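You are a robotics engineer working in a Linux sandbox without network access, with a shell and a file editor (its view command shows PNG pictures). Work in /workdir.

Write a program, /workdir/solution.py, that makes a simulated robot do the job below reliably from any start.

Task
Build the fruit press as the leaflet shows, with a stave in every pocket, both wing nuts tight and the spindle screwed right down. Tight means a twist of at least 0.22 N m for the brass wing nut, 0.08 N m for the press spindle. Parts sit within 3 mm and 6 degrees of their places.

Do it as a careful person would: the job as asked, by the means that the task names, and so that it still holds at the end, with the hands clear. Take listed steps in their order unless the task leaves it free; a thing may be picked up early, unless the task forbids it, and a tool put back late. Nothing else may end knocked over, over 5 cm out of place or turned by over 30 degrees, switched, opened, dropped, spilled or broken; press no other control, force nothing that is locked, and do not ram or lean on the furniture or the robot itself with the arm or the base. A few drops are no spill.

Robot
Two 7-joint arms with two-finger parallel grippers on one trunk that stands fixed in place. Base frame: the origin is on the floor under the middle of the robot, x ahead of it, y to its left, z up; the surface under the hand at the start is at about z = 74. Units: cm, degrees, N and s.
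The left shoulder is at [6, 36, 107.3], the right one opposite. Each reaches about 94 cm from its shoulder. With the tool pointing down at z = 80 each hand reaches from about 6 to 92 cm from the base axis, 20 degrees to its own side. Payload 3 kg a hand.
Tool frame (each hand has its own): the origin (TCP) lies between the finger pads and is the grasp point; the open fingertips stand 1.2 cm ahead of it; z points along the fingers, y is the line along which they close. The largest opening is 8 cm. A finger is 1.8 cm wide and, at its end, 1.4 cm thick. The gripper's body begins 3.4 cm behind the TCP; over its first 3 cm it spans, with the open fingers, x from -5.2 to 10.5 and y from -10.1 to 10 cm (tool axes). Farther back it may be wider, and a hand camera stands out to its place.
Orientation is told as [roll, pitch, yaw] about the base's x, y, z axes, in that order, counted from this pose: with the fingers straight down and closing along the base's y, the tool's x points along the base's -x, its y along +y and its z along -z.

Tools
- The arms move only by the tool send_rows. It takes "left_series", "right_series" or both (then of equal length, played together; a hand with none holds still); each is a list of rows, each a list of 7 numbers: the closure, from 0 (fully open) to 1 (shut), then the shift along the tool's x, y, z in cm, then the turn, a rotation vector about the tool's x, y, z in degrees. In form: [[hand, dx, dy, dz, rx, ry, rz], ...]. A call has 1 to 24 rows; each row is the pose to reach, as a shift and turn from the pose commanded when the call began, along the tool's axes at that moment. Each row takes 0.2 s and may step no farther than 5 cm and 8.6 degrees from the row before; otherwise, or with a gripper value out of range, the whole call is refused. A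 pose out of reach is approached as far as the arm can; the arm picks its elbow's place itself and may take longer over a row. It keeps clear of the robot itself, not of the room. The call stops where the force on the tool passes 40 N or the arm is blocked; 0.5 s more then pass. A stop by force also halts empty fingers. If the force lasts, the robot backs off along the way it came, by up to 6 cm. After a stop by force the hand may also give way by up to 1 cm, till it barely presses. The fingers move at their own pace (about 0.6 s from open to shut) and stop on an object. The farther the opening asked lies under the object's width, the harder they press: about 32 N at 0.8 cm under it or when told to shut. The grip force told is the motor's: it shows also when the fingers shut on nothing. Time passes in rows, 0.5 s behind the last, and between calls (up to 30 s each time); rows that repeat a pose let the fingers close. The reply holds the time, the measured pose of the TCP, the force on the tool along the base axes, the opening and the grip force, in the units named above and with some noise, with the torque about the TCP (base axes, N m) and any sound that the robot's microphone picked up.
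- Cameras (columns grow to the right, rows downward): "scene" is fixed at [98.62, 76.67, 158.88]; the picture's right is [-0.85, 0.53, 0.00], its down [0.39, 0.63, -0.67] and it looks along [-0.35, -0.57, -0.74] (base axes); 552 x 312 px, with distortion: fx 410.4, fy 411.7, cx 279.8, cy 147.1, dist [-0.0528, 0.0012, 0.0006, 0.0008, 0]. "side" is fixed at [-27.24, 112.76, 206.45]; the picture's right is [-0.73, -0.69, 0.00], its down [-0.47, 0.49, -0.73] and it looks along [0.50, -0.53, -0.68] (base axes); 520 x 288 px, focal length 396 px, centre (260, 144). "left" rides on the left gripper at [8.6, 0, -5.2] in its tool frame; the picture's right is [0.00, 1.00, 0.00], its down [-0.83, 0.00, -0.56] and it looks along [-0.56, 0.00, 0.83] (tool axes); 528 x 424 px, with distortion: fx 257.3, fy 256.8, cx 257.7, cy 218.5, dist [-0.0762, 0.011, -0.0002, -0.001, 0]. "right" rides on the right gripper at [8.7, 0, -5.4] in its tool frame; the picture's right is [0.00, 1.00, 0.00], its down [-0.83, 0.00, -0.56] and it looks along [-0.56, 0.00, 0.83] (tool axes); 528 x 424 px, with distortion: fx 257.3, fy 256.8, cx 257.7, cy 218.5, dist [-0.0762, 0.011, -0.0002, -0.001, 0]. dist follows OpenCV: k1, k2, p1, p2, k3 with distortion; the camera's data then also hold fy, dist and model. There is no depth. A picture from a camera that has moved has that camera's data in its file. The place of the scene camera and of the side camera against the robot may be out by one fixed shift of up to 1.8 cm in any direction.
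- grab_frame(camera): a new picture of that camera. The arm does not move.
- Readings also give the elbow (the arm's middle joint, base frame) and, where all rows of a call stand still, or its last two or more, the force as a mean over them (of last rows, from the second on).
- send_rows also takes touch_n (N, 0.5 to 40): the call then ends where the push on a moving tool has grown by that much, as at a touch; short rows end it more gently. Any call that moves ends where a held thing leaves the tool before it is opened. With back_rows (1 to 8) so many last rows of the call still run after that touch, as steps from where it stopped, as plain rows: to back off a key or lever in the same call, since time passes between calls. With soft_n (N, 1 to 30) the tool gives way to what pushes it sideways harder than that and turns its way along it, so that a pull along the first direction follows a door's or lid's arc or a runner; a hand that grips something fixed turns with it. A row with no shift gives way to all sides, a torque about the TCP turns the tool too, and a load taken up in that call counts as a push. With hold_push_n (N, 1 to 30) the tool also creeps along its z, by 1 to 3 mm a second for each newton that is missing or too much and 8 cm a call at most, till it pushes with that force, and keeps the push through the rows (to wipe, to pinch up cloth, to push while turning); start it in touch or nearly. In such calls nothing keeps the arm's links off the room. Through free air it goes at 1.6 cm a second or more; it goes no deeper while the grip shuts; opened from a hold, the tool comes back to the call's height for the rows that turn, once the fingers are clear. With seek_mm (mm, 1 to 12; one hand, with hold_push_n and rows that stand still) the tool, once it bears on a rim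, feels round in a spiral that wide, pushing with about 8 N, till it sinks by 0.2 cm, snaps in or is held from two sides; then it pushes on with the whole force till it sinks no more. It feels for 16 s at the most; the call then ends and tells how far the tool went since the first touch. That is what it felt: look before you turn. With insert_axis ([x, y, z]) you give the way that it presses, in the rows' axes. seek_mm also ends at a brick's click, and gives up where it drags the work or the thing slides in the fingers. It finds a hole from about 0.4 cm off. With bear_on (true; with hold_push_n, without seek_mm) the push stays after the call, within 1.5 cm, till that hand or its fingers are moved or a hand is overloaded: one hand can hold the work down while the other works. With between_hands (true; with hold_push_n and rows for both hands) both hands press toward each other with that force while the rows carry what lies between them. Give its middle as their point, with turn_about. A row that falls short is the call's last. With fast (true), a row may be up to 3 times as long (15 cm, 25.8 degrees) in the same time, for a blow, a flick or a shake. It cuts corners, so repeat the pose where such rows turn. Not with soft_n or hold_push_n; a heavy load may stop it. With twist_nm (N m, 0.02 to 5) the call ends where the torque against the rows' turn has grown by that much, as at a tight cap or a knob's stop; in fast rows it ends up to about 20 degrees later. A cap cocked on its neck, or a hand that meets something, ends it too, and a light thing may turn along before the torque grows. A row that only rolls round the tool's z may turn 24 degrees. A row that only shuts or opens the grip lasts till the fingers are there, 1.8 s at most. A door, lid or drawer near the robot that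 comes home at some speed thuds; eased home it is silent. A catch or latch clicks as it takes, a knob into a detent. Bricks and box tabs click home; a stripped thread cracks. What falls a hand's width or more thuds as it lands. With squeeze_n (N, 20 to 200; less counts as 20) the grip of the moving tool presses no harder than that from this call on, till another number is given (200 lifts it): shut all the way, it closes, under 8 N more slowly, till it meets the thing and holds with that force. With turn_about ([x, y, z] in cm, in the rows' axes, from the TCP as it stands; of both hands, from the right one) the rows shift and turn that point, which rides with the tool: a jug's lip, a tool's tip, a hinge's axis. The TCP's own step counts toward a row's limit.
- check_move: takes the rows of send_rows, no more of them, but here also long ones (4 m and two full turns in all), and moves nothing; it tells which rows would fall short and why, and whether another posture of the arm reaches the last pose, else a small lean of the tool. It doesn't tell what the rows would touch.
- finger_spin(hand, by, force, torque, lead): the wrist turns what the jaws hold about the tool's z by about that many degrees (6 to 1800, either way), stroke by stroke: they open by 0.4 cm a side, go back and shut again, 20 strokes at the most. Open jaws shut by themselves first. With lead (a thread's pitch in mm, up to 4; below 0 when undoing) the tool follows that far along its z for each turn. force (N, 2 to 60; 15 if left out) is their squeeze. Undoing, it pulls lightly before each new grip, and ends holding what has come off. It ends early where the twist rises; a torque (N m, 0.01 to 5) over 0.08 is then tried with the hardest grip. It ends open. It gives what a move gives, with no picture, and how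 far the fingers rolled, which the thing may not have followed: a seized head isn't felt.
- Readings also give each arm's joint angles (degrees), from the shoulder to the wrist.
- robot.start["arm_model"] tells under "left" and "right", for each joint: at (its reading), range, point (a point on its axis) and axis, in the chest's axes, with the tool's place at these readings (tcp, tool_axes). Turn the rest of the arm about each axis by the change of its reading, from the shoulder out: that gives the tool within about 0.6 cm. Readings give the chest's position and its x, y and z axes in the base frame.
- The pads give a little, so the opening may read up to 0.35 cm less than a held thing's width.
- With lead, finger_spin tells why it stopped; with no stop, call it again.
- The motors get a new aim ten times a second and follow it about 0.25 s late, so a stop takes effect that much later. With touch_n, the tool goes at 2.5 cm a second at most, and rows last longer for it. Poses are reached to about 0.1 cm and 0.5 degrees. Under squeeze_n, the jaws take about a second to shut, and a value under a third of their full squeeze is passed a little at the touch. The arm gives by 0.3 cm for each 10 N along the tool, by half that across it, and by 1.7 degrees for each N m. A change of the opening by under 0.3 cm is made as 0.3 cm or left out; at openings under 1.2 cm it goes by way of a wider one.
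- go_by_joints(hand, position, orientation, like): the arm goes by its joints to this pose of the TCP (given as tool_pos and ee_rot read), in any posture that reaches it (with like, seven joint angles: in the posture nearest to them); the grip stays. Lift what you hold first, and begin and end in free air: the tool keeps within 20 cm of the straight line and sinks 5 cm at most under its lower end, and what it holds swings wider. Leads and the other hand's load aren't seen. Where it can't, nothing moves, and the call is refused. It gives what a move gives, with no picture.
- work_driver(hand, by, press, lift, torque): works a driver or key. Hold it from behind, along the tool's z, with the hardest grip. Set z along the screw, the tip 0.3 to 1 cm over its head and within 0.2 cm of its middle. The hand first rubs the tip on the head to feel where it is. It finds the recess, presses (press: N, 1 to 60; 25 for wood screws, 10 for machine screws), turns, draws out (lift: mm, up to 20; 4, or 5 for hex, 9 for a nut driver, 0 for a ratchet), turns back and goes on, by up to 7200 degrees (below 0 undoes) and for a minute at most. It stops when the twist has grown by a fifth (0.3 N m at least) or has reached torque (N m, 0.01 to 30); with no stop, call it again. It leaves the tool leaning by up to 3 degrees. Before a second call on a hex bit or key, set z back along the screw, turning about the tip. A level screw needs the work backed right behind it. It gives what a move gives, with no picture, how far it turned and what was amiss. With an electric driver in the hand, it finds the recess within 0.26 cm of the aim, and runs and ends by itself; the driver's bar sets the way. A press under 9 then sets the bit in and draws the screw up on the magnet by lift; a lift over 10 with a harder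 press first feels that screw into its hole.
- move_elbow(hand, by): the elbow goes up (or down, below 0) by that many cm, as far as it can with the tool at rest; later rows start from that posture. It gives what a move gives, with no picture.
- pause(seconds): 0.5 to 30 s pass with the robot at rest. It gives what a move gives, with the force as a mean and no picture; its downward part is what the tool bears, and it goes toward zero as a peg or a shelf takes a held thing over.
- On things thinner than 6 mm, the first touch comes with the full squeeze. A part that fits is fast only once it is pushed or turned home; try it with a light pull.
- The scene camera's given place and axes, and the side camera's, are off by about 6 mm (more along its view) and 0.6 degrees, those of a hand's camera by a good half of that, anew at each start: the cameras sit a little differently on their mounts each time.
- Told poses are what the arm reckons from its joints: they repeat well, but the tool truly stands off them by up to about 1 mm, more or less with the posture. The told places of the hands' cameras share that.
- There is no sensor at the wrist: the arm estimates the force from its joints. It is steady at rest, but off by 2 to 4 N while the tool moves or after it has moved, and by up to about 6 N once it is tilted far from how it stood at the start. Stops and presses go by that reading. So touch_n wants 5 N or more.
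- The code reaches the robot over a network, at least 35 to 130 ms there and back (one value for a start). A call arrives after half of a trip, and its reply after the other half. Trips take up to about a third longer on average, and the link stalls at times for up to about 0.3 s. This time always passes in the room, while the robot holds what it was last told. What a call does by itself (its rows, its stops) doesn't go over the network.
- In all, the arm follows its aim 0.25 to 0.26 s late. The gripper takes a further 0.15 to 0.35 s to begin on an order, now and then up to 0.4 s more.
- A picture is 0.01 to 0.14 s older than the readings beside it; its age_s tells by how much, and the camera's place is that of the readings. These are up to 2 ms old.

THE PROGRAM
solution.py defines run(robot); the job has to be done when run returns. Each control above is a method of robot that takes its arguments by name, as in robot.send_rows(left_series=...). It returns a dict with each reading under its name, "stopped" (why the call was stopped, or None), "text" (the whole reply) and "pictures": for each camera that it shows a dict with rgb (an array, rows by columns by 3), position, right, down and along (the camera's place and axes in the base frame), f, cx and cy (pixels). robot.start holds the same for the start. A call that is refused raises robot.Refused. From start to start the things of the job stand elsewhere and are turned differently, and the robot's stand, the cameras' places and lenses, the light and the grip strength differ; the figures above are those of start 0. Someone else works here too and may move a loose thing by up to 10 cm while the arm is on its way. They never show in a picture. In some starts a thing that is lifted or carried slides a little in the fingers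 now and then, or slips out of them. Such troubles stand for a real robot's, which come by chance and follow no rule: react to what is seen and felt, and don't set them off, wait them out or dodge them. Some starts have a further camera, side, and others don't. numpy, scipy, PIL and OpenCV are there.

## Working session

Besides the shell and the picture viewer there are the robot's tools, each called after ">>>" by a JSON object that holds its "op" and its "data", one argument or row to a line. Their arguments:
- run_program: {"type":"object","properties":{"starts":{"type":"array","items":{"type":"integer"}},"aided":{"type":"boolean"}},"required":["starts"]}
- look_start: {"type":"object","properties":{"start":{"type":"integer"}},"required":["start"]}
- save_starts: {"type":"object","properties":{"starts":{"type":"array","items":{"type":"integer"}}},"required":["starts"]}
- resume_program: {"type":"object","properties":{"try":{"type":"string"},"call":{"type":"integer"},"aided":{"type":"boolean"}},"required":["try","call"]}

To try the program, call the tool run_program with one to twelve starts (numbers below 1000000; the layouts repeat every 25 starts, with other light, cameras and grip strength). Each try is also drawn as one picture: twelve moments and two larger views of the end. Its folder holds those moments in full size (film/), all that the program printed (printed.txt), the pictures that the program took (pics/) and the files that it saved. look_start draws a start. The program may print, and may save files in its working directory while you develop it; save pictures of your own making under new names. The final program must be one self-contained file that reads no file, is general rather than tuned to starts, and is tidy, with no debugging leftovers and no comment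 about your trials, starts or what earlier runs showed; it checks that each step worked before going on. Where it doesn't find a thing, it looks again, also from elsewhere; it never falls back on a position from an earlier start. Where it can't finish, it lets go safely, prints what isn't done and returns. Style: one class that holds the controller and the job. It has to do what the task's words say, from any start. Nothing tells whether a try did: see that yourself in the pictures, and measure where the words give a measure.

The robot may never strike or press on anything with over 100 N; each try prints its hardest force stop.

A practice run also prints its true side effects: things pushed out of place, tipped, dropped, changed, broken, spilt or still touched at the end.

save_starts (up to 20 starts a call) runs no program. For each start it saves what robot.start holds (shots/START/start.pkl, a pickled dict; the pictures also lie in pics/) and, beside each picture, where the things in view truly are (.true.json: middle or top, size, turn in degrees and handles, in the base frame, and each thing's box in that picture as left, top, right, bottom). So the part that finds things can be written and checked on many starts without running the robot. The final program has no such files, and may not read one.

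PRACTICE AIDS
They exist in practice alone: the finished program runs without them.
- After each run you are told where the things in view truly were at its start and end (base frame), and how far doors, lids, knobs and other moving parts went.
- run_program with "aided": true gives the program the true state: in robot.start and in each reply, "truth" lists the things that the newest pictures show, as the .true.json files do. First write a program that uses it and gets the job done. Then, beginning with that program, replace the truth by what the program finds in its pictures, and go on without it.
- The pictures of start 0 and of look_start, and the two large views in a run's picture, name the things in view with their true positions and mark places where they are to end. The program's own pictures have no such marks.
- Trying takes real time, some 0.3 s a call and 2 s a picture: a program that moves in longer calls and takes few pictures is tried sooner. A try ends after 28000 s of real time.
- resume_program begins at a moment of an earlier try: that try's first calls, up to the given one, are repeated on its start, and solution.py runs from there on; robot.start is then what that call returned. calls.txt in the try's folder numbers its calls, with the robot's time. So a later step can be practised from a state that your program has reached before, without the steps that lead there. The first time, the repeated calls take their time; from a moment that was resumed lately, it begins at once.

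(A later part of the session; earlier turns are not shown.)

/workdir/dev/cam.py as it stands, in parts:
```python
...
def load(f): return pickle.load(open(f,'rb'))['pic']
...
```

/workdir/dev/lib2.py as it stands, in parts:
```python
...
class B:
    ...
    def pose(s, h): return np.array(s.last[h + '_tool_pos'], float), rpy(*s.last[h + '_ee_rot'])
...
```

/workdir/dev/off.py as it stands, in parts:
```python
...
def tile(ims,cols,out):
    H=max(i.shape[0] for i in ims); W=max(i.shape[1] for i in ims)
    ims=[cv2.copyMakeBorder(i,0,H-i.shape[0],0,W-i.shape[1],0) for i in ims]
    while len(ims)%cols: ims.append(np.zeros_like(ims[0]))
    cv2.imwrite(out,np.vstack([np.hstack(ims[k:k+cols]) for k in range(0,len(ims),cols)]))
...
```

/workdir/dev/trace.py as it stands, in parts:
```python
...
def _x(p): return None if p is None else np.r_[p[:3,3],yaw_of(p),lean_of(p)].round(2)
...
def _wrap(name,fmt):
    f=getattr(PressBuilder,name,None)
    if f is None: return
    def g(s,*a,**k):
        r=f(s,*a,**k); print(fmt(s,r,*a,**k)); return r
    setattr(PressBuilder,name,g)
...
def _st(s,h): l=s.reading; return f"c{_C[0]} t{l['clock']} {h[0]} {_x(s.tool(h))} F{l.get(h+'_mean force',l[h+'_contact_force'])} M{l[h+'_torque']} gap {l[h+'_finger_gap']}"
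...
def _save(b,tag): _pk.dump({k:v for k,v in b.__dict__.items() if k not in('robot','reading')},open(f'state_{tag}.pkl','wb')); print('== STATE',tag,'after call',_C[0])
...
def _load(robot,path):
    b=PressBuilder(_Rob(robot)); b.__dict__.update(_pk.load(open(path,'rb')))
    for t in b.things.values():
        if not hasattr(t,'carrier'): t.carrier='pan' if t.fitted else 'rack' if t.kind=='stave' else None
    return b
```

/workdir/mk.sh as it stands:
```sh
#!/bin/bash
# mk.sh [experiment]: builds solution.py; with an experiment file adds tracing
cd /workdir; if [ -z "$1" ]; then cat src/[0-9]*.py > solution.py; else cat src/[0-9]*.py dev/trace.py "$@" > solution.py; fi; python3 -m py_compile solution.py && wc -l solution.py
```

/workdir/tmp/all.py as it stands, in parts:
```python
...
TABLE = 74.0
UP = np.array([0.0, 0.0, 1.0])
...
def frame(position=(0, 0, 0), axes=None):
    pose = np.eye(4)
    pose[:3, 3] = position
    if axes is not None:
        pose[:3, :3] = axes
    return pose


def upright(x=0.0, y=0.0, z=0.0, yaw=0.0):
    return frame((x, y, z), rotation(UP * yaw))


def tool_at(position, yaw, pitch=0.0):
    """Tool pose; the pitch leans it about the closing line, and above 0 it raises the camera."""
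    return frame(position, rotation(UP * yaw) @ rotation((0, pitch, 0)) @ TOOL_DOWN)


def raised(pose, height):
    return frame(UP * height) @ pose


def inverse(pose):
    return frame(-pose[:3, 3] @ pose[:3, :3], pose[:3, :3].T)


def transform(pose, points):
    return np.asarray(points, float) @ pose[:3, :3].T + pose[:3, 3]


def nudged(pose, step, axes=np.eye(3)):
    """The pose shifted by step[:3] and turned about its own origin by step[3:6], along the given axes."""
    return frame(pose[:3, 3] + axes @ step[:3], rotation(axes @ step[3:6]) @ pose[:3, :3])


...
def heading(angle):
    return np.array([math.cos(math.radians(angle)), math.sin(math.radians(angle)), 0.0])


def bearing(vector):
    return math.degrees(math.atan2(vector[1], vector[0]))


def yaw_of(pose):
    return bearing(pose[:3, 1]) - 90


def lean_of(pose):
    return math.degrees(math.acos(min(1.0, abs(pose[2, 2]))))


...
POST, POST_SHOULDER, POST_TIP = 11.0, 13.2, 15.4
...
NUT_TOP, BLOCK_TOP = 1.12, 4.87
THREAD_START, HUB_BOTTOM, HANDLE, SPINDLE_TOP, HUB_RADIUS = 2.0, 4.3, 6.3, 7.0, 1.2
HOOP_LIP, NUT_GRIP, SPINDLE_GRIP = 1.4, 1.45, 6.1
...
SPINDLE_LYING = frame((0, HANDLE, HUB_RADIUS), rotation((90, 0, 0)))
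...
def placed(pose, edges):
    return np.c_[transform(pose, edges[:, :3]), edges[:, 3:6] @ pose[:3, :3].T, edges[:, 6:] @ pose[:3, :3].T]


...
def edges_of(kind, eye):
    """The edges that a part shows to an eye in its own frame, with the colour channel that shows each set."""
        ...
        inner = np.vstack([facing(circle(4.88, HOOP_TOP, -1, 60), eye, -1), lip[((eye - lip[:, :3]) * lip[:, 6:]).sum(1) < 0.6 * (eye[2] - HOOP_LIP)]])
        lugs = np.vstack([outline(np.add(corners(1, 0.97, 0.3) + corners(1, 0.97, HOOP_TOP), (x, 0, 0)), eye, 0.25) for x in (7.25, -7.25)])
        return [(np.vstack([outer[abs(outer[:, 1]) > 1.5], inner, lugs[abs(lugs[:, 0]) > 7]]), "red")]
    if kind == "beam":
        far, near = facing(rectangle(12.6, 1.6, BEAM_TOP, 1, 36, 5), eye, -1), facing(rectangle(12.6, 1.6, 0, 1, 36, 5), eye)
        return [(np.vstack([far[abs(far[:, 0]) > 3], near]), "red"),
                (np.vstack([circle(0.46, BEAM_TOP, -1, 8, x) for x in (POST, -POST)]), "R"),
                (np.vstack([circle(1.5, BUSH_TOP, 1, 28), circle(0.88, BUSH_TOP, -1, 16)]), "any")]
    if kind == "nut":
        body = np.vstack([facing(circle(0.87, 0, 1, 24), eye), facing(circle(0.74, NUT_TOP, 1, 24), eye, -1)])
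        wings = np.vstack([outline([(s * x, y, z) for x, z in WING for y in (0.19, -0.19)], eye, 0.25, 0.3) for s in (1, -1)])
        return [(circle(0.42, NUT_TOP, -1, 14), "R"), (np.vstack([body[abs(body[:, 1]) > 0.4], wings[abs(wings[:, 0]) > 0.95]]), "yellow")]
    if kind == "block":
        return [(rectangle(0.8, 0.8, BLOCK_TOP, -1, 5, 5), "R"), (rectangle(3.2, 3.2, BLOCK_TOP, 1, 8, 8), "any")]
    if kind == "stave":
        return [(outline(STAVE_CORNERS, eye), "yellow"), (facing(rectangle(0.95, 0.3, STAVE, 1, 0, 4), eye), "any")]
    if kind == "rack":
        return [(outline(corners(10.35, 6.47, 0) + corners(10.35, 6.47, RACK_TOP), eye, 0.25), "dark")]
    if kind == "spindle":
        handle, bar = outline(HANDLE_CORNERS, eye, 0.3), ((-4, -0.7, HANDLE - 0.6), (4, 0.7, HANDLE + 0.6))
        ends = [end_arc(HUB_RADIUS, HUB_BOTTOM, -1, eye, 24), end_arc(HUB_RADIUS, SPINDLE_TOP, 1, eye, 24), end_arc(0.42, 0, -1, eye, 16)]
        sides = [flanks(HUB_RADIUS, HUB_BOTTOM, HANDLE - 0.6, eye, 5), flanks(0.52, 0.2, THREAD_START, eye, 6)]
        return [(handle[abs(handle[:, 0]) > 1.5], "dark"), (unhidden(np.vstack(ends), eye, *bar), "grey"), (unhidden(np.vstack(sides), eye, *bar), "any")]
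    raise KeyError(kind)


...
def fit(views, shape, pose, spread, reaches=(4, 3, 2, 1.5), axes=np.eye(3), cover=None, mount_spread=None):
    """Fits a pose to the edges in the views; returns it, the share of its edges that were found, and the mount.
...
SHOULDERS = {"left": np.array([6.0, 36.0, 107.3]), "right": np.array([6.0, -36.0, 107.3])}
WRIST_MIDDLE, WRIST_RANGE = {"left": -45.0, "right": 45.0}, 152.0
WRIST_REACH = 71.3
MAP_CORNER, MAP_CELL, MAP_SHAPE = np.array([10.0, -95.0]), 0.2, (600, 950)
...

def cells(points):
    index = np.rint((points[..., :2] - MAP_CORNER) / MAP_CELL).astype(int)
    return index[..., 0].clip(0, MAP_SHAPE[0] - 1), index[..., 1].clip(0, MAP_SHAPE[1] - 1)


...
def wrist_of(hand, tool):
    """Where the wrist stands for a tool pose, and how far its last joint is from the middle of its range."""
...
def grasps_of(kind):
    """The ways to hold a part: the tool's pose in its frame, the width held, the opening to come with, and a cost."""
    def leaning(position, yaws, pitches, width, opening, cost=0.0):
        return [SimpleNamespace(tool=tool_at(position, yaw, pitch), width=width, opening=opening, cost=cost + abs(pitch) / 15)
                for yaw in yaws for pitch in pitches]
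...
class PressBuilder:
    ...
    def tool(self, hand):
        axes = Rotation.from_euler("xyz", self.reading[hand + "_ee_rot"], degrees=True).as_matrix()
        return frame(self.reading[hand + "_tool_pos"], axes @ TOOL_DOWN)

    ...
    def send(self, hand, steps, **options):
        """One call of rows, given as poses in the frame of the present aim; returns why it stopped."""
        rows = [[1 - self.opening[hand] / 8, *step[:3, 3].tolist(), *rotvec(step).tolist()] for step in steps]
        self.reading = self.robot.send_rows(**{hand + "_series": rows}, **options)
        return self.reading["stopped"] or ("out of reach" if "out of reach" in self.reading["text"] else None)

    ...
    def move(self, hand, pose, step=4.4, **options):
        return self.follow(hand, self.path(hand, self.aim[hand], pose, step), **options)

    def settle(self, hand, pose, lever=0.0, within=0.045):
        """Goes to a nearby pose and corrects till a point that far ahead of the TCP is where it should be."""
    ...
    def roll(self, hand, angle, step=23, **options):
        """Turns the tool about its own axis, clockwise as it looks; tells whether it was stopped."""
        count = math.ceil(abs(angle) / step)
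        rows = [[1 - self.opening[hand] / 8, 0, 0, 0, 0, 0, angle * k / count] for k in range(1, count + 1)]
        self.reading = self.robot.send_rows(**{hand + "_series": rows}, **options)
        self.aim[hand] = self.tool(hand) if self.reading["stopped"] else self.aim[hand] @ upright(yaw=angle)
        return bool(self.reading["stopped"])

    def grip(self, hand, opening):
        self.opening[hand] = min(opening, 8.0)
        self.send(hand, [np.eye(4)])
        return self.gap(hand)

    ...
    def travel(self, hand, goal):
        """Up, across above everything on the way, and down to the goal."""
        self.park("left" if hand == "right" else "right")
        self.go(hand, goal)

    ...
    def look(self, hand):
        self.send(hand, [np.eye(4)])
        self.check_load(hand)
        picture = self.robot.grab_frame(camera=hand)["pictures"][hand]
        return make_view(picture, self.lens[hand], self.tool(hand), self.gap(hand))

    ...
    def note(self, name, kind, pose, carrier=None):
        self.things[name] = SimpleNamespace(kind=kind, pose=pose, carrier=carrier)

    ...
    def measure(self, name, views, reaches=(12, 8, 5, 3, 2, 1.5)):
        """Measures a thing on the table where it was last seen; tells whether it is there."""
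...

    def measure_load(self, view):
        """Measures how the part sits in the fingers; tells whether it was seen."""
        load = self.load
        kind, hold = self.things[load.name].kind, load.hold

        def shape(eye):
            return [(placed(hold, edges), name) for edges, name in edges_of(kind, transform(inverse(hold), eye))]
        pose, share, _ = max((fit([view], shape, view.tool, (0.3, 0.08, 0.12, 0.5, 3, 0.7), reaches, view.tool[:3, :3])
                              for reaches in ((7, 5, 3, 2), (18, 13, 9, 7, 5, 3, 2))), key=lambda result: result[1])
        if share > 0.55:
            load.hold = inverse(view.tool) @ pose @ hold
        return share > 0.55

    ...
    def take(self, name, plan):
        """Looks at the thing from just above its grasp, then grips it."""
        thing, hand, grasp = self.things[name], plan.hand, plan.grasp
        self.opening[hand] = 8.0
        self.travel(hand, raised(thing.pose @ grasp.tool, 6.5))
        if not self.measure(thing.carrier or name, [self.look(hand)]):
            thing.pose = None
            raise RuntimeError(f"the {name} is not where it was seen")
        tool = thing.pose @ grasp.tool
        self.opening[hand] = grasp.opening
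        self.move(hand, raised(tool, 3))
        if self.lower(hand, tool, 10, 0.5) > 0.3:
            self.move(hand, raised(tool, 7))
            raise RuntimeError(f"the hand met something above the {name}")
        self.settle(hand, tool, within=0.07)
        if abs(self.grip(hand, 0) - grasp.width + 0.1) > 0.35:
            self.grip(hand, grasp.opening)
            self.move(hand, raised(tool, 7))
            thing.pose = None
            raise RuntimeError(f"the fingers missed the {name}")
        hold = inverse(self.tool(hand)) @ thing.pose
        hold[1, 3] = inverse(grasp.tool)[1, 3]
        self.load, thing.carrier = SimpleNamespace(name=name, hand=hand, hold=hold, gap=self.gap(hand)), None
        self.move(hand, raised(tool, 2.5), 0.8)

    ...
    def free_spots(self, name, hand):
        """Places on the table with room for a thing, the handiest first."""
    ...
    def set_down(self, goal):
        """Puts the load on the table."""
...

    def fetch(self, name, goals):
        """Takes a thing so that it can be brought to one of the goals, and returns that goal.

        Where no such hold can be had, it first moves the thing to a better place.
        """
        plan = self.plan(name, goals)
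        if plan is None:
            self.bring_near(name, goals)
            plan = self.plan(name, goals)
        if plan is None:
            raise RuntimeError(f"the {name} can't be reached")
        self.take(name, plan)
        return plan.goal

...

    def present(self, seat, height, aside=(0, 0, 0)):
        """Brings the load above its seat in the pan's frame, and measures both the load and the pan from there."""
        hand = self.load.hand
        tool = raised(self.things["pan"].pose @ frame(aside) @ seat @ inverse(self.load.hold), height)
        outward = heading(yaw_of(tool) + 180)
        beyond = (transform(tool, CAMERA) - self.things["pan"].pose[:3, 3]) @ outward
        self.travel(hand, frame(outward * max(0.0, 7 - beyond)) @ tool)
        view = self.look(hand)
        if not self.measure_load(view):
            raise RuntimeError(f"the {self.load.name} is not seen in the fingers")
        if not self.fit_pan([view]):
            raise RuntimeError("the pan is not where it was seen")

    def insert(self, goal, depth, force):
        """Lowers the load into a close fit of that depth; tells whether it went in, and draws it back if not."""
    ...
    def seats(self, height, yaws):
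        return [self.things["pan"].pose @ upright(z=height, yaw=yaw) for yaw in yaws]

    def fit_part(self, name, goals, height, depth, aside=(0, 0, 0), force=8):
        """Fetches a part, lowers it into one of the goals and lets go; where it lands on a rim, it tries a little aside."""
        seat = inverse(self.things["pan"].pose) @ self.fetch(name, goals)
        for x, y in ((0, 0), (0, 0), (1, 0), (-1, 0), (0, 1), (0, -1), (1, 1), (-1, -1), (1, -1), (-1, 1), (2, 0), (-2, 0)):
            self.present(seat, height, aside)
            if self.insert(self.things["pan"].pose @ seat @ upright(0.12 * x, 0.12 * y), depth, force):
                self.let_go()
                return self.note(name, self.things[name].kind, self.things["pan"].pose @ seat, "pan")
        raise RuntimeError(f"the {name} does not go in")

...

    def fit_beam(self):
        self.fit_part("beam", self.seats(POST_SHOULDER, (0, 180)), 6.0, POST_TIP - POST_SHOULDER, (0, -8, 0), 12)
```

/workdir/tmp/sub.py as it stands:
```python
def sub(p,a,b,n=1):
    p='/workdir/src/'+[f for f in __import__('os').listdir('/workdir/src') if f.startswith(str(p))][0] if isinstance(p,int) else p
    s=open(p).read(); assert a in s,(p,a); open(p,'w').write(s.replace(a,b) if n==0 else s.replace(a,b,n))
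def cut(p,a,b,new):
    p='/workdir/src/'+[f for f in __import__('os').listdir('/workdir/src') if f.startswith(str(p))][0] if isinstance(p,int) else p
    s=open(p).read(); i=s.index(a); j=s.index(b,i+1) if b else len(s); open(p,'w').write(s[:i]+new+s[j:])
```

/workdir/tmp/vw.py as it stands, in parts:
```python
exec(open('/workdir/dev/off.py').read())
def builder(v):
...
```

```bash
cd /workdir; cat > tmp/e.py <<'E'
exec(open('tmp/sub.py').read())
cut(4,'''    if kind == "nut":''','''    raise KeyError''','''    if kind == "nut":
        return (leaning((0, 0, NUT_GRIP), both, (0,), 1.7, 3.2) + leaning((0, 0, NUT_GRIP), (20, -20, 160, 200), (0,), 1.7, 3.4, 0.8)
                + leaning((0, 0, 2.1), (90, -90), (0, 15, 30, -15), 3.4, 4.8, 1.5))
    if kind == "spindle":
        upright_grasps = leaning((0, 0, SPINDLE_GRIP), both, (0,), 2.4, 4.6)
        slanted = [grasp for yaw in (90, -90) for grasp in leaning(4.15 * UP - 0.35 * heading(yaw), (yaw,), (-50,), 2.4, 4.4, -3)]
        return upright_grasps + slanted
''')
cut(7,'''    def fetch(self''','''    def present(''','''    def fetch(self, name, goals, grasps=None):
        """Takes a thing so that it can be brought to one of the goals, and returns that goal.

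        Where no such hold can be had, it first moves the thing to a better place.
        """
        plan = self.plan(name, goals, grasps)
        if plan is None:
            self.bring_near(name, goals, grasps)
            plan = self.plan(name, goals, grasps)
        if plan is None:
            raise RuntimeError(f"the {name} can't be reached")
        self.take(name, plan)
        return plan.goal

    def bring_near(self, name, goals, grasps):
        thing = self.things[name]
        hand = min(SHOULDERS, key=lambda side: np.linalg.norm(thing.pose[:3, 3] - SHOULDERS[side]))
        for x, y in self.free_spots(name, hand)[:60:4]:
            for turn in (0, 45, -45, 90, -90, 135, -135, 180):
                spot = nudged(thing.pose, np.r_[x - thing.pose[0, 3], y - thing.pose[1, 3], 0, 0, 0, turn])
                plan = self.plan(name, goals, grasps, spot) and self.plan(name, [spot])
                if plan:
                    self.take(name, plan)
                    return self.set_down(spot)
        raise RuntimeError(f"the {name} can't be reached")

''')
cut(8,'''    def fit_beam(self):''',None,'''    def fit_beam(self):
        self.fit_part("beam", self.seats(POST_SHOULDER, (0, 180)), 6.0, POST_TIP - POST_SHOULDER, (0, -8, 0), 12)

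    def start_thread(self, name, start, depth):
        """Sets a threaded part on its mate and turns it under a light push, till a light pull shows that it has caught."""
        thing, pan = self.things[name], self.things["pan"]
        self.fetch(name, [pan.pose @ start @ upright(yaw=yaw) for yaw in range(0, 360, 30)],
                   [grasp for grasp in grasps_of(thing.kind) if lean_of(grasp.tool) < 1])
        hand = self.load.hand
        seat = start @ upright(yaw=140 - wrist_of(hand, pan.pose @ start @ inverse(self.load.hold))[1])
        for x, y in SEARCH:
            self.present(seat, depth + 3.5)
            if not self.insert(pan.pose @ seat @ upright(0.12 * x, 0.12 * y), depth, 6):
                continue
            self.roll(hand, 250, 15, hold_push_n=5)
            self.aim[hand] = self.tool(hand)
            self.send(hand, [np.eye(4)] * 2)
            if self.move(hand, raised(self.aim[hand], 1.0), 0.1, free=False, touch_n=9):
                caught, self.load = self.tool(hand) @ self.load.hold, None
                self.note(name, thing.kind, pan.pose @ start @ upright(yaw=yaw_of(caught) - yaw_of(pan.pose)), "pan")
                return hand
            self.move(hand, raised(self.aim[hand], depth + 1), 0.5, free=False)
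        raise RuntimeError(f"the thread of the {name} does not catch")
''')
sub(8,'''        for x, y in ((0, 0), (0, 0), (1, 0), (-1, 0), (0, 1), (0, -1), (1, 1), (-1, -1), (1, -1), (-1, 1), (2, 0), (-2, 0)):''','''        for x, y in SEARCH:''')
sub(4,'''def cells(points):''','''SEARCH = ((0, 0), (0, 0), (1, 0), (-1, 0), (0, 1), (0, -1), (1, 1), (-1, -1), (1, -1), (-1, 1), (2, 0), (-2, 0))


def cells(points):''')
E
python3 tmp/e.py
cat > dev/x2.py <<'E'
def run(robot):
    b=_load(robot,'/workdir/runs/023_start0/state_fir.pkl'); _C[0]=455
    P=lambda:b.things['pan'].pose
    name,post='second nut',POST
    h=b.start_thread(name,upright(post,0,POST_TIP-.05),0.8); print(_st(b,h))
    at=transform(P(),(post,0,14.6+NUT_GRIP)); y=yaw_of(b.things[name].pose)
    y=min((y,y+180),key=lambda y:abs(wrist_of(h,tool_at(at,y))[1]-70)); print('roll',wrist_of(h,tool_at(at,y))[1])
    for k in range(20):
        b.grip(h,4.4); b.settle(h,tool_at(at,y),within=.08); b.grip(h,0); s=_st(b,h)
        if b.roll(h,180,10,twist_nm=0.33): break
        print(k,s,'|',_st(b,h))
    for k in range(8):
        b.roll(h,6,2); m=b.reading[h+'_torque'][2]; b.grip(h,4.4); d=m-b.reading[h+'_torque'][2]; print('firm %.2f'%d,'roll %.0f'%wrist_of(h,b.tool(h))[1],_st(b,h))
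        if d>.42: break
        b.grip(h,0)
    b.look(h); b.move(h,raised(b.aim[h],5)); b.things[name].pose=P()@upright(post,0,14.6); _save(b,'nuts')
    B=b.things['block'].pose
    goals=[B@upright(z=BLOCK_TOP-2.2,yaw=y) for y in range(0,360,15)]
    p=b.plan('spindle',goals); print(p and (p.hand,p.cost))
    print('\n'*8)
E
./mk.sh dev/x2.py
```

```text
1220 solution.py
```

>>> {"op": "resume_program", "data": {
  "try": "023_start0",
  "call": 455
}}

```text
start 0: the program crashed; ended at 722 s after 26 calls; force stops 0; side effects: none; picture: runs/024_start0/film.png
truly, at the start (base frame, cm): press pan middle [67.7, 14.7, 81.7], turned -173.0 degrees; drain plate middle [89.2, 35.8, 75.3], turned 173.0 degrees; beech stave middle [49.4, 49.0, 79.0], turned -86.0 degrees; beech stave middle [49.7, 43.6, 79.0], turned -86.0 degrees; beech stave middle [50.1, 38.2, 79.0], turned -86.0 degrees; beech stave middle [50.5, 32.8, 79.0], turned -86.0 degrees; beech stave middle [54.4, 49.3, 79.0], turned -86.0 degrees; beech stave middle [54.7, 43.9, 79.0], turned -86.0 degrees; beech stave middle [55.1, 38.6, 79.0], turned -86.0 degrees; beech stave middle [55.5, 33.2, 79.0], turned -86.0 degrees; beech stave middle [59.3, 49.7, 79.0], turned -86.0 degrees; beech stave middle [59.7, 44.3, 79.0], turned -86.0 degrees; beech stave middle [60.1, 38.9, 79.0], turned -86.0 degrees; beech stave middle [60.5, 33.5, 79.0], turned -86.0 degrees; red hoop middle [72.5, -11.6, 74.8], turned -95.0 degrees; pressure plate middle [71.2, 47.6, 76.7], turned -87.0 degrees
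truly, at the end (base frame, cm): press pan middle [58.5, 9.0, 81.7], turned 160.0 degrees; drain plate middle [58.2, 7.9, 78.3], turned -42.0 degrees; beech stave middle [53.7, 10.9, 81.5], turned -125.0 degrees; beech stave middle [55.8, 12.7, 81.5], turned -155.0 degrees; beech stave middle [58.5, 13.1, 81.5], turned -5.0 degrees; beech stave middle [61.1, 12.3, 81.5], turned -35.0 degrees; beech stave middle [62.8, 10.1, 81.5], turned -64.0 degrees; beech stave middle [63.3, 7.5, 81.5], turned -94.0 degrees; beech stave middle [62.4, 4.9, 81.5], turned -125.0 degrees; beech stave middle [60.4, 3.2, 81.5], turned -154.0 degrees; beech stave middle [57.7, 2.7, 81.5], turned -5.0 degrees; beech stave middle [53.3, 5.6, 81.5], turned -64.0 degrees; beech stave middle [52.9, 8.3, 81.5], turned -94.0 degrees; red hoop middle [58.1, 7.9, 85.4], turned -19.0 degrees; pressure plate middle [58.2, 7.8, 82.3], turned -137.0 degrees; press crossbar middle [58.2, 7.9, 88.4], turned 160.0 degrees
     v1 fit share 0.92 moved [0.02 0.05 0.  ] [ 0.    0.   -0.39] 
    lower left -0.03 err [-0.    0.02] [0.02 0.14 0.09] c460 t684.5 r [ 47.62 -11.83  76.07  38.7    0.14] F[-0.7, -0.6, 0.6] M[0.05, 0.06, 0.22] gap 4.79
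  took second nut cost 3.1 at [  47.62  -11.85   74.   -231.39    0.  ] c463 t688.2 r [ 47.62 -11.87  78.56  38.6    0.3 ] F[0.4, -1.3, -0.5] M[-0.04, 0.14, -0.04] gap 3.46
     v2 fit share 0.98 moved [-0.09 -0.06  0.01] [ 0.18 -0.08  0.11] 
     v2 fit share 0.98 moved [-0.09 -0.06  0.01] [ 0.18 -0.09  0.11] 
    hold [-0.09 -0.01  2.09] [ -0.3   -0.03 -90.02]
     v2 fit share 0.94 moved [-0.07  0.06  0.  ] [0.   0.   0.11] 
    pan True [ 57.86   8.06  74.   -17.34   0.  ]
    lower left 0.42 err [0.04 0.01] [-0.01  0.16 -0.14] c470 t701.0 r [  68.48    4.83   91.56 -142.1     0.42] F[-0.5, -0.2, 1.7] M[0.14, -0.04, 0.25] gap 3.46 stop
c473 t708.1 r [ 68.51   4.83  91.46 -31.8    0.3 ] F[2.5, 1.4, 1.0] M[0.3, 0.17, 0.27] gap 3.46
roll -19.960945850945706
      !! 479 send_rows ['right hand out of reach, approached as far as the arm can: row 18 (row 18: joint 7 at its end (1 is at the shoulder); short by 0.0 cm and 9.0 degrees)']
0 c478 t715.5 r [68.4   4.77 90.07 58.1   0.3 ] F[2.16, -1.06, 0.7] M[0.01, 0.35, 0.09] gap 1.67 | c479 t720.1 r [  68.54    4.36   90.   -113.8     0.5 ] F[1.0, -9.1, 0.3] M[0.08, 0.28, 0.13] gap 1.67
      !! 481 send_rows ['right hand out of reach, approached as far as the arm can: row 1 (row 1: joint 7 at its end (1 is at the shoulder); short by 0.4 cm and 6.0 degrees)']
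Traceback (most recent call last):
  File "solution.py", line 1209, in run
    b.grip(h,4.4); b.settle(h,tool_at(at,y),within=.08); b.grip(h,0); s=_st(b,h)
                   ~~~~~~~~^^^^^^^^^^^^^^^^^^^^^^^^^^^^
  File "solution.py", line 709, in settle
    raise RuntimeError("the hand was stopped on its way")
RuntimeError: the hand was stopped on its way
```

```bash
cd /workdir; cat runs/024_start0/printed.txt | cut -c1-230 | grep -v '^$'
```

```text
     v1 fit share 0.92 moved [0.02 0.05 0.  ] [ 0.    0.   -0.39] 
    lower left -0.03 err [-0.    0.02] [0.02 0.14 0.09] c460 t684.5 r [ 47.62 -11.83  76.07  38.7    0.14] F[-0.7, -0.6, 0.6] M[0.05, 0.06, 0.22] gap 4.79
  took second nut cost 3.1 at [  47.62  -11.85   74.   -231.39    0.  ] c463 t688.2 r [ 47.62 -11.87  78.56  38.6    0.3 ] F[0.4, -1.3, -0.5] M[-0.04, 0.14, -0.04] gap 3.46
     v2 fit share 0.98 moved [-0.09 -0.06  0.01] [ 0.18 -0.08  0.11] 
     v2 fit share 0.98 moved [-0.09 -0.06  0.01] [ 0.18 -0.09  0.11] 
    hold [-0.09 -0.01  2.09] [ -0.3   -0.03 -90.02]
     v2 fit share 0.94 moved [-0.07  0.06  0.  ] [0.   0.   0.11] 
    pan True [ 57.86   8.06  74.   -17.34   0.  ]
    lower left 0.42 err [0.04 0.01] [-0.01  0.16 -0.14] c470 t701.0 r [  68.48    4.83   91.56 -142.1     0.42] F[-0.5, -0.2, 1.7] M[0.14, -0.04, 0.25] gap 3.46 stop
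c473 t708.1 r [ 68.51   4.83  91.46 -31.8    0.3 ] F[2.5, 1.4, 1.0] M[0.3, 0.17, 0.27] gap 3.46
roll -19.960945850945706
      !! 479 send_rows ['right hand out of reach, approached as far as the arm can: row 18 (row 18: joint 7 at its end (1 is at the shoulder); short by 0.0 cm and 9.0 degrees)']
0 c478 t715.5 r [68.4   4.77 90.07 58.1   0.3 ] F[2.16, -1.06, 0.7] M[0.01, 0.35, 0.09] gap 1.67 | c479 t720.1 r [  68.54    4.36   90.   -113.8     0.5 ] F[1.0, -9.1, 0.3] M[0.08, 0.28, 0.13] gap 1.67
      !! 481 send_rows ['right hand out of reach, approached as far as the arm can: row 1 (row 1: joint 7 at its end (1 is at the shoulder); short by 0.4 cm and 6.0 degrees)']
Traceback (most recent call last):
  File "solution.py", line 1209, in run
    b.grip(h,4.4); b.settle(h,tool_at(at,y),within=.08); b.grip(h,0); s=_st(b,h)
                   ~~~~~~~~^^^^^^^^^^^^^^^^^^^^^^^^^^^^
  File "solution.py", line 709, in settle
    raise RuntimeError("the hand was stopped on its way")
RuntimeError: the hand was stopped on its way
```

```bash
cd /workdir; cat >> src/8_job.py <<'E'

    def screw_down(self, name, hand, seat, pitch, rise, twist):
        """Turns a part half a turn at a time till it holds the twist; between strokes the fingers rise over its handle.

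        The twist that it holds is what the reading drops by when the fingers open with the arm at rest.
        """
        thing = self.things[name]
        grasp = grasps_of(thing.kind)[0]
        for _ in range(30):
            stroke = 20 + (wrist_of(hand, thing.pose @ grasp.tool)[1] - STROKE_END - 20) % 180
            self.grip(hand, 4.5)
            if rise:
                self.move(hand, raised(self.aim[hand], rise))
            self.roll(hand, wrist_of(hand, self.aim[hand])[1] - STROKE_END - stroke)
            self.settle(hand, tool_at(transform(thing.pose, grasp.tool[:3, 3]), yaw_of(self.aim[hand])), within=0.08)
            if abs(self.grip(hand, 0) - grasp.width + 0.1) > 0.4:
                raise RuntimeError(f"the fingers missed the {name}")
            snug = self.roll(hand, stroke, 10, twist_nm=0.33)
            sunk = pitch * (stroke + STROKE_END - wrist_of(hand, self.tool(hand))[1]) / 360
            thing.pose = upright(*thing.pose[:2, 3], max(TABLE + seat, thing.pose[2, 3] - sunk), yaw_of(self.tool(hand)))
            for _ in range(5 * snug):
                self.roll(hand, 6, 2)
                held = self.reading[hand + "_torque"][2]
                self.grip(hand, 4.5)
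                thing.pose = upright(*thing.pose[:3, 3], yaw_of(self.tool(hand)))
                if held - self.reading[hand + "_torque"][2] > twist:
                    return self.move(hand, raised(self.aim[hand], 5))
                self.grip(hand, 0)
        raise RuntimeError(f"the {name} does not get tight")
E
python3 - <<'E'
exec(open('/workdir/tmp/sub.py').read())
sub(4,'WRIST_REACH = 71.3','WRIST_REACH, STROKE_END = 71.3, -110.0')
sub(5,'count = math.ceil(abs(angle) / step)','count = max(1, math.ceil(abs(angle) / step))')
E
cat >> dev/trace.py <<'E'
_wrap('roll',lambda s,r,h,a,*x,**k:f"    roll {a:.0f} -> {wrist_of(h,s.tool(h))[1]:.0f} "+_st(s,h)+(' STOP' if r else ''))
E
cat > dev/x2.py <<'E'
def run(robot):
    b=_load(robot,'/workdir/runs/023_start0/state_fir.pkl'); _C[0]=455
    P=lambda:b.things['pan'].pose
    name,post='second nut',POST
    h=b.start_thread(name,upright(post,0,POST_TIP-.05),0.8); print(_st(b,h))
    b.screw_down(name,h,14.6,.125,0,.42); b.look(h); _save(b,'nuts')
    B=b.things['block'].pose
    goals=[B@upright(z=BLOCK_TOP-2.2,yaw=y) for y in range(0,360,15)]
    p=b.plan('spindle',goals); print(p and (p.hand,p.cost))
    print('\n'*12)
E
./mk.sh dev/x2.py
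```

```text
1240 solution.py
```

>>> {"op": "resume_program", "data": {
  "try": "023_start0",
  "call": 455
}}

```text
start 0: the program ran to its end; ended at 839 s after 86 calls; force stops 0; side effects: none; picture: runs/025_start0/film.png
truly, at the start (base frame, cm): press pan middle [67.7, 14.7, 81.7], turned -173.0 degrees; drain plate middle [89.2, 35.8, 75.3], turned 173.0 degrees; beech stave middle [49.4, 49.0, 79.0], turned -86.0 degrees; beech stave middle [49.7, 43.6, 79.0], turned -86.0 degrees; beech stave middle [50.1, 38.2, 79.0], turned -86.0 degrees; beech stave middle [50.5, 32.8, 79.0], turned -86.0 degrees; beech stave middle [54.4, 49.3, 79.0], turned -86.0 degrees; beech stave middle [54.7, 43.9, 79.0], turned -86.0 degrees; beech stave middle [55.1, 38.6, 79.0], turned -86.0 degrees; beech stave middle [55.5, 33.2, 79.0], turned -86.0 degrees; beech stave middle [59.3, 49.7, 79.0], turned -86.0 degrees; beech stave middle [59.7, 44.3, 79.0], turned -86.0 degrees; beech stave middle [60.1, 38.9, 79.0], turned -86.0 degrees; beech stave middle [60.5, 33.5, 79.0], turned -86.0 degrees; red hoop middle [72.5, -11.6, 74.8], turned -95.0 degrees; pressure plate middle [71.2, 47.6, 76.7], turned -87.0 degrees
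truly, at the end (base frame, cm): press pan middle [58.3, 9.2, 81.7], turned 163.0 degrees; drain plate middle [58.1, 8.0, 78.3], turned -40.0 degrees; beech stave middle [53.5, 10.8, 81.5], turned -122.0 degrees; beech stave middle [55.5, 12.7, 81.5], turned -152.0 degrees; beech stave middle [58.2, 13.3, 81.5], turned -2.0 degrees; beech stave middle [60.7, 12.5, 81.5], turned -32.0 degrees; beech stave middle [62.6, 10.4, 81.5], turned -62.0 degrees; beech stave middle [63.2, 7.8, 81.5], turned -92.0 degrees; beech stave middle [62.4, 5.2, 81.5], turned -122.0 degrees; beech stave middle [60.4, 3.4, 81.5], turned -152.0 degrees; beech stave middle [57.8, 2.8, 81.5], turned -2.0 degrees; beech stave middle [55.2, 3.6, 81.5], turned -32.0 degrees; beech stave middle [53.3, 5.6, 81.5], turned -62.0 degrees; beech stave middle [52.7, 8.3, 81.5], turned -92.0 degrees; red hoop middle [57.9, 8.1, 85.4], turned -17.0 degrees; pressure plate middle [58.0, 7.9, 82.3], turned -134.0 degrees
 0.15, 0.03] gap 4.47
    roll 180 -> -110 c493 t748.4 r [ 68.52   4.76  90.61 -31.9    0.  ] F[2.0, -1.2, 1.4] M[0.12, 0.21, 0.19] gap 1.56
    roll -180 -> 70 c495 t751.7 r [  68.37    4.85   90.58 -211.4     0.3 ] F[0.8, -2.1, -0.9] M[0.3, 0.22, -0.02] gap 4.46
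    roll 180 -> -110 c498 t758.5 r [ 68.53   4.75  90.52 -32.     0.3 ] F[3.3, -2.6, 1.1] M[0.06, 0.18, 0.1] gap 1.57
    roll -180 -> 70 c500 t762.2 r [  68.38    4.78   90.56 -211.6     0.22] F[0.5, -1.0, 1.1] M[0.16, 0.22, 0.02] gap 4.47
    roll 180 -> -110 c503 t771.4 r [ 68.53   4.74  90.43 -31.8    0.1 ] F[3.4, -1.0, 2.0] M[0.1, 0.12, 0.27] gap 1.57
    roll -180 -> 70 c505 t774.6 r [  68.37    4.89   90.47 -211.4     0.2 ] F[0.9, -1.3, 0.5] M[0.2, 0.31, 0.18] gap 4.47
    roll 180 -> -110 c508 t782.0 r [ 68.5    4.74  90.45 -31.9    0.14] F[2.7, -1.9, 0.4] M[0.11, 0.07, 0.1] gap 1.54
    roll -180 -> 70 c510 t785.4 r [  68.44    4.81   90.45 -211.4     0.14] F[-0.8, -1.0, -0.3] M[0.04, 0.13, 0.09] gap 4.54
    roll 180 -> -110 c513 t791.9 r [ 68.44   4.78  90.45 -32.1    0.36] F[2.4, -3.1, 1.3] M[0.11, 0.27, -0.02] gap 1.45
    roll -180 -> 70 c515 t795.2 r [  68.39    4.82   90.37 -211.8     0.1 ] F[-2.1, 0.1, 1.1] M[-0.06, -0.05, 0.06] gap 4.46
    roll 180 -> -110 c518 t801.4 r [ 68.54   4.72  90.26 -32.2    0.32] F[5.8, -1.2, -0.8] M[0.07, 0.32, 0.04] gap 1.48
    roll -180 -> 70 c520 t804.7 r [  68.38    4.86   90.36 -211.8     0.22] F[0.4, -0.4, -0.2] M[0.09, 0.19, -0.08] gap 4.48
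    roll 180 -> -110 c523 t812.8 r [ 68.58   4.7   90.27 -32.2    0.3 ] F[6.3, -1.3, 0.7] M[-0.21, 0.25, 0.03] gap 1.46
    roll -180 -> 70 c525 t816.5 r [  68.39    4.75   90.22 -211.8     0.1 ] F[-1.2, -0.4, 0.6] M[0.05, 0.08, 0.15] gap 4.46
    roll 180 -> -110 c528 t823.0 r [ 68.55   4.68  90.2  -32.     0.2 ] F[3.9, -0.7, 0.8] M[-0.22, 0.14, 0.02] gap 1.46
    roll -180 -> 70 c530 t826.5 r [  68.42    4.78   90.17 -211.8     0.1 ] F[0.1, -1.2, 1.6] M[0.12, 0.18, 0.13] gap 4.46
      !! 533 send_rows ['stopped in row 6 (right hand): the torque grew by the amount asked; the commanded pose is now the measured one']
    roll 180 -> 16 c533 t831.1 r [  68.46    4.9    90.17 -265.6     0.14] F[0.4, -0.1, 0.1] M[0.07, 0.12, 0.01] gap 1.47 STOP
    roll 6 -> 11 c534 t832.2 r [68.46  4.89 90.19 89.    0.32] F[-1.3, -0.9, 3.7] M[0.18, -0.09, 0.35] gap 1.48
    roll 6 -> 5 c537 t836.4 r [68.46  4.87 90.19 83.1   0.41] F[-1.1, -2.6, 0.6] M[0.18, 0.08, 0.62] gap 1.52
== STATE nuts after call 541
None
```

```bash
cd /workdir; cat runs/025_start0/printed.txt | cut -c1-170 | grep -v '^$' | grep -v 'roll -180' | tail -22
```

```text
    pan True [ 57.87   8.08  74.   -17.24   0.  ]
    lower left 0.32 err [ 0.02 -0.01] [ 0.13 -0.19 -0.01] c470 t701.0 r [  68.46    4.84   91.44 -141.5     0.67] F[-0.7, -0.3, 0.8] M[0.14, 0.09, 0.19] gap 3.48 stop
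    roll 250 -> -110 c471 t705.0 r [ 68.46   4.86  91.35 -31.6    0.22] F[1.0, -2.9, 6.2] M[0.2, 0.19, 0.26] gap 3.48
c473 t708.2 r [ 68.46   4.85  91.35 -31.3    0.28] F[0.2, -1.5, 2.2] M[0.24, 0.13, 0.19] gap 3.48
    roll -90 -> -19 c475 t710.7 r [68.44  4.82 91.37 59.1   0.58] F[-0.1, -1.1, 2.8] M[-0.02, 0.14, 0.03] gap 4.48
    roll 90 -> -110 c478 t716.4 r [ 68.4    4.89  90.77 -31.8    0.1 ] F[3.8, 1.7, 0.4] M[0.18, 0.13, 0.21] gap 1.58
    roll 180 -> -110 c483 t726.2 r [ 68.51   4.79  90.74 -31.5    0.41] F[7.1, 0.2, 1.3] M[-0.03, 0.16, 0.0] gap 1.56
    roll 180 -> -110 c488 t736.6 r [ 68.51   4.79  90.63 -31.9    0.3 ] F[2.9, -0.7, 0.7] M[-0.07, 0.06, -0.01] gap 1.57
    roll 180 -> -110 c493 t748.4 r [ 68.52   4.76  90.61 -31.9    0.  ] F[2.0, -1.2, 1.4] M[0.12, 0.21, 0.19] gap 1.56
    roll 180 -> -110 c498 t758.5 r [ 68.53   4.75  90.52 -32.     0.3 ] F[3.3, -2.6, 1.1] M[0.06, 0.18, 0.1] gap 1.57
    roll 180 -> -110 c503 t771.4 r [ 68.53   4.74  90.43 -31.8    0.1 ] F[3.4, -1.0, 2.0] M[0.1, 0.12, 0.27] gap 1.57
    roll 180 -> -110 c508 t782.0 r [ 68.5    4.74  90.45 -31.9    0.14] F[2.7, -1.9, 0.4] M[0.11, 0.07, 0.1] gap 1.54
    roll 180 -> -110 c513 t791.9 r [ 68.44   4.78  90.45 -32.1    0.36] F[2.4, -3.1, 1.3] M[0.11, 0.27, -0.02] gap 1.45
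    roll 180 -> -110 c518 t801.4 r [ 68.54   4.72  90.26 -32.2    0.32] F[5.8, -1.2, -0.8] M[0.07, 0.32, 0.04] gap 1.48
    roll 180 -> -110 c523 t812.8 r [ 68.58   4.7   90.27 -32.2    0.3 ] F[6.3, -1.3, 0.7] M[-0.21, 0.25, 0.03] gap 1.46
    roll 180 -> -110 c528 t823.0 r [ 68.55   4.68  90.2  -32.     0.2 ] F[3.9, -0.7, 0.8] M[-0.22, 0.14, 0.02] gap 1.46
      !! 533 send_rows ['stopped in row 6 (right hand): the torque grew by the amount asked; the commanded pose is now the measured one']
    roll 180 -> 16 c533 t831.1 r [  68.46    4.9    90.17 -265.6     0.14] F[0.4, -0.1, 0.1] M[0.07, 0.12, 0.01] gap 1.47 STOP
    roll 6 -> 11 c534 t832.2 r [68.46  4.89 90.19 89.    0.32] F[-1.3, -0.9, 3.7] M[0.18, -0.09, 0.35] gap 1.48
    roll 6 -> 5 c537 t836.4 r [68.46  4.87 90.19 83.1   0.41] F[-1.1, -2.6, 0.6] M[0.18, 0.08, 0.62] gap 1.52
== STATE nuts after call 541
None
```

```bash
cd /workdir; cat > tmp/e.py <<'E'
exec(open('tmp/sub.py').read())
cut(4,'''    if kind == "spindle":''','''    raise KeyError''','''    if kind == "spindle":
        lying = leaning((0, 2.15, 1.55), (-90,), (40,), 2.4, 4.4, -2)
        lying += [grasp for y, width in ((1.7, 2.4), (3.3, 1.3)) for yaw, pitches in ((90, (0, 15, 30)), (-90, (0, -12)))
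                  for grasp in leaning((0, y, 1.55), (yaw,), pitches, width, width + 1.4, y / 2)]
        lying += [grasp for x in (2.7, -2.7) for grasp in leaning((x, 0, 1.45), both, (0,), 1.2, 2.6, 2.5)]
        for grasp in lying:
            grasp.tool = inverse(SPINDLE_LYING) @ grasp.tool
        return leaning((0, 0, SPINDLE_GRIP), both, (0,), 2.4, 4.6) + lying
''')
sub(6,'''        thing = self.things[name]
        slots =''','''        thing = self.things[name]
        if thing.kind == "spindle":
            return self.measure_spindle(views)
        slots =''')
sub(6,'''    def measure_load(self''','''    def measure_spindle(self, views):
        """The spindle either stands or lies on its hub, with either end of its handle down."""
        thing = self.things["spindle"]
        lying, cover = lean_of(thing.pose) > 45, self.cover(thing.pose, "spindle")
        hub = upright(z=HANDLE - 1)
        spread = (0.6, 0.02, 0.6, 0.3, 6, 3) if lying else (0.6, 0.6, 0.05, 1.5, 1.5, 10)

        def shape(eye):
            return [(placed(inverse(hub), edges), name) for edges, name in edges_of("spindle", transform(hub, eye))]
        pose, share, _ = max((fit(views, shape, thing.pose @ hub @ upright(yaw=roll), spread, reaches, thing.pose[:3, :3], cover)
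                              for roll in (-9, 0, 9) for reaches in ((5, 4, 3, 2), (12, 8, 5, 3, 2))), key=lambda result: result[1])
        if share > 0.55 and lying:
            thing.pose = upright(*transform(pose, UP)[:2], TABLE, bearing(pose[:3, 2]) + 90) @ SPINDLE_LYING
        elif share > 0.55:
            thing.pose = pose @ inverse(hub)
        return share > 0.55

    def measure_load(self''')
sub(7,'if not self.measure(thing.carrier or name, [self.look(hand)]):','if not self.measure(thing.carrier if thing.kind == "stave" else name, [self.look(hand)]):')
sub(7,'''                spot = nudged(thing.pose, np.r_[x - thing.pose[0, 3], y - thing.pose[1, 3], 0, 0, 0, turn])''','''                spot = upright(x, y, 0, turn) @ frame(-thing.pose[:3, 3] * (1, 1, 0)) @ thing.pose''')
E
python3 tmp/e.py
cat > dev/x2.py <<'E'
def run(robot):
    b=_load(robot,'/workdir/runs/025_start0/state_nuts.pkl'); _C[0]=541
    B=b.things['block'].pose
    goals=[B@upright(z=BLOCK_TOP-2.2,yaw=y) for y in range(0,360,15)]
    goal=b.fetch('spindle',goals); h=b.load.hand; b.look(h); _save(b,'held')
    tool=goal@inverse(b.load.hold); print(_x(tool),wrist_of(h,tool))
    b.travel(h,raised(tool,5.2)); v=b.look(h); print(b.measure_load(v),b.measure('block',[v])); print(_st(b,h)); _save(b,'over')
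    print('\n'*12)
E
./mk.sh dev/x2.py
```

```text
1261 solution.py
```

>>> {"op": "resume_program", "data": {
  "try": "025_start0",
  "call": 541
}}

```text
start 0: the program crashed; ended at 839 s after 0 calls; force stops 0; side effects: none; picture: runs/026_start0/film.png
truly, at the start (base frame, cm): press pan middle [67.7, 14.7, 81.7], turned -173.0 degrees; drain plate middle [89.2, 35.8, 75.3], turned 173.0 degrees; beech stave middle [49.4, 49.0, 79.0], turned -86.0 degrees; beech stave middle [49.7, 43.6, 79.0], turned -86.0 degrees; beech stave middle [50.1, 38.2, 79.0], turned -86.0 degrees; beech stave middle [50.5, 32.8, 79.0], turned -86.0 degrees; beech stave middle [54.4, 49.3, 79.0], turned -86.0 degrees; beech stave middle [54.7, 43.9, 79.0], turned -86.0 degrees; beech stave middle [55.1, 38.6, 79.0], turned -86.0 degrees; beech stave middle [55.5, 33.2, 79.0], turned -86.0 degrees; beech stave middle [59.3, 49.7, 79.0], turned -86.0 degrees; beech stave middle [59.7, 44.3, 79.0], turned -86.0 degrees; beech stave middle [60.1, 38.9, 79.0], turned -86.0 degrees; beech stave middle [60.5, 33.5, 79.0], turned -86.0 degrees; red hoop middle [72.5, -11.6, 74.8], turned -95.0 degrees; pressure plate middle [71.2, 47.6, 76.7], turned -87.0 degrees
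truly, at the end (base frame, cm): press pan middle [58.3, 9.2, 81.7], turned 163.0 degrees; drain plate middle [58.1, 8.0, 78.3], turned -40.0 degrees; beech stave middle [53.5, 10.8, 81.5], turned -122.0 degrees; beech stave middle [55.5, 12.7, 81.5], turned -152.0 degrees; beech stave middle [58.2, 13.3, 81.5], turned -2.0 degrees; beech stave middle [60.7, 12.5, 81.5], turned -32.0 degrees; beech stave middle [62.6, 10.4, 81.5], turned -62.0 degrees; beech stave middle [63.2, 7.8, 81.5], turned -92.0 degrees; beech stave middle [62.4, 5.2, 81.5], turned -122.0 degrees; beech stave middle [60.4, 3.4, 81.5], turned -152.0 degrees; beech stave middle [57.8, 2.8, 81.5], turned -2.0 degrees; beech stave middle [55.2, 3.6, 81.5], turned -32.0 degrees; beech stave middle [53.3, 5.6, 81.5], turned -62.0 degrees; beech stave middle [52.7, 8.3, 81.5], turned -92.0 degrees; red hoop middle [57.9, 8.1, 85.4], turned -17.0 degrees; pressure plate middle [58.0, 7.9, 82.3], turned -134.0 degrees
Traceback (most recent call last):
  File "solution.py", line 1258, in run
    goal=b.fetch('spindle',goals); h=b.load.hand; b.look(h); _save(b,'held')
  File "solution.py", line 1025, in fetch
    self.bring_near(name, goals, grasps)
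    ~~~~~~~~~~~~~~~^^^^^^^^^^^^^^^^^^^^^
  File "solution.py", line 1042, in bring_near
    raise RuntimeError(f"the {name} can't be reached")
RuntimeError: the spindle can't be reached
```

```bash
cd /workdir; cat runs/026_start0/printed.txt | cut -c1-170 | grep -v '^$' | head -40; cat > tmp/sv.py <<'E'
# sv.py run cols [numbers]: tile the saved hand pictures
import sys,glob,pickle,numpy as np,cv2
exec(open('/workdir/dev/off.py').read())
fs=sorted(glob.glob(f'/workdir/runs/{sys.argv[1]}*/v*.pkl')); sel=[int(a) for a in sys.argv[3:]]
ims=[]
for f in fs:
    n=int(f.split('/v')[-1][:3])
    if sel and n not in sel: continue
    im=np.ascontiguousarray(pickle.load(open(f,'rb'))['pic']['rgb'][::-1,::-1,::-1]); cv2.putText(im,f.split('/')[-1][:6],(5,415),0,.7,(0,255,255),2); ims.append(im)
tile(ims,int(sys.argv[2]),'/workdir/tmp/a.png')
E
python3 tmp/sv.py 026 2
```

```text
Traceback (most recent call last):
  File "solution.py", line 1258, in run
    goal=b.fetch('spindle',goals); h=b.load.hand; b.look(h); _save(b,'held')
  File "solution.py", line 1025, in fetch
    self.bring_near(name, goals, grasps)
    ~~~~~~~~~~~~~~~^^^^^^^^^^^^^^^^^^^^^
  File "solution.py", line 1042, in bring_near
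    raise RuntimeError(f"the {name} can't be reached")
RuntimeError: the spindle can't be reachedTraceback (most recent call last):
  File "/workdir/tmp/sv.py", line 10, in <module>
    tile(ims,int(sys.argv[2]),'/workdir/tmp/a.png')
    ~~~~^^^^^^^^^^^^^^^^^^^^^^^^^^^^^^^^^^^^^^^^^^^
  File "<string>", line 15, in tile
ValueError: max() iterable argument is empty
```

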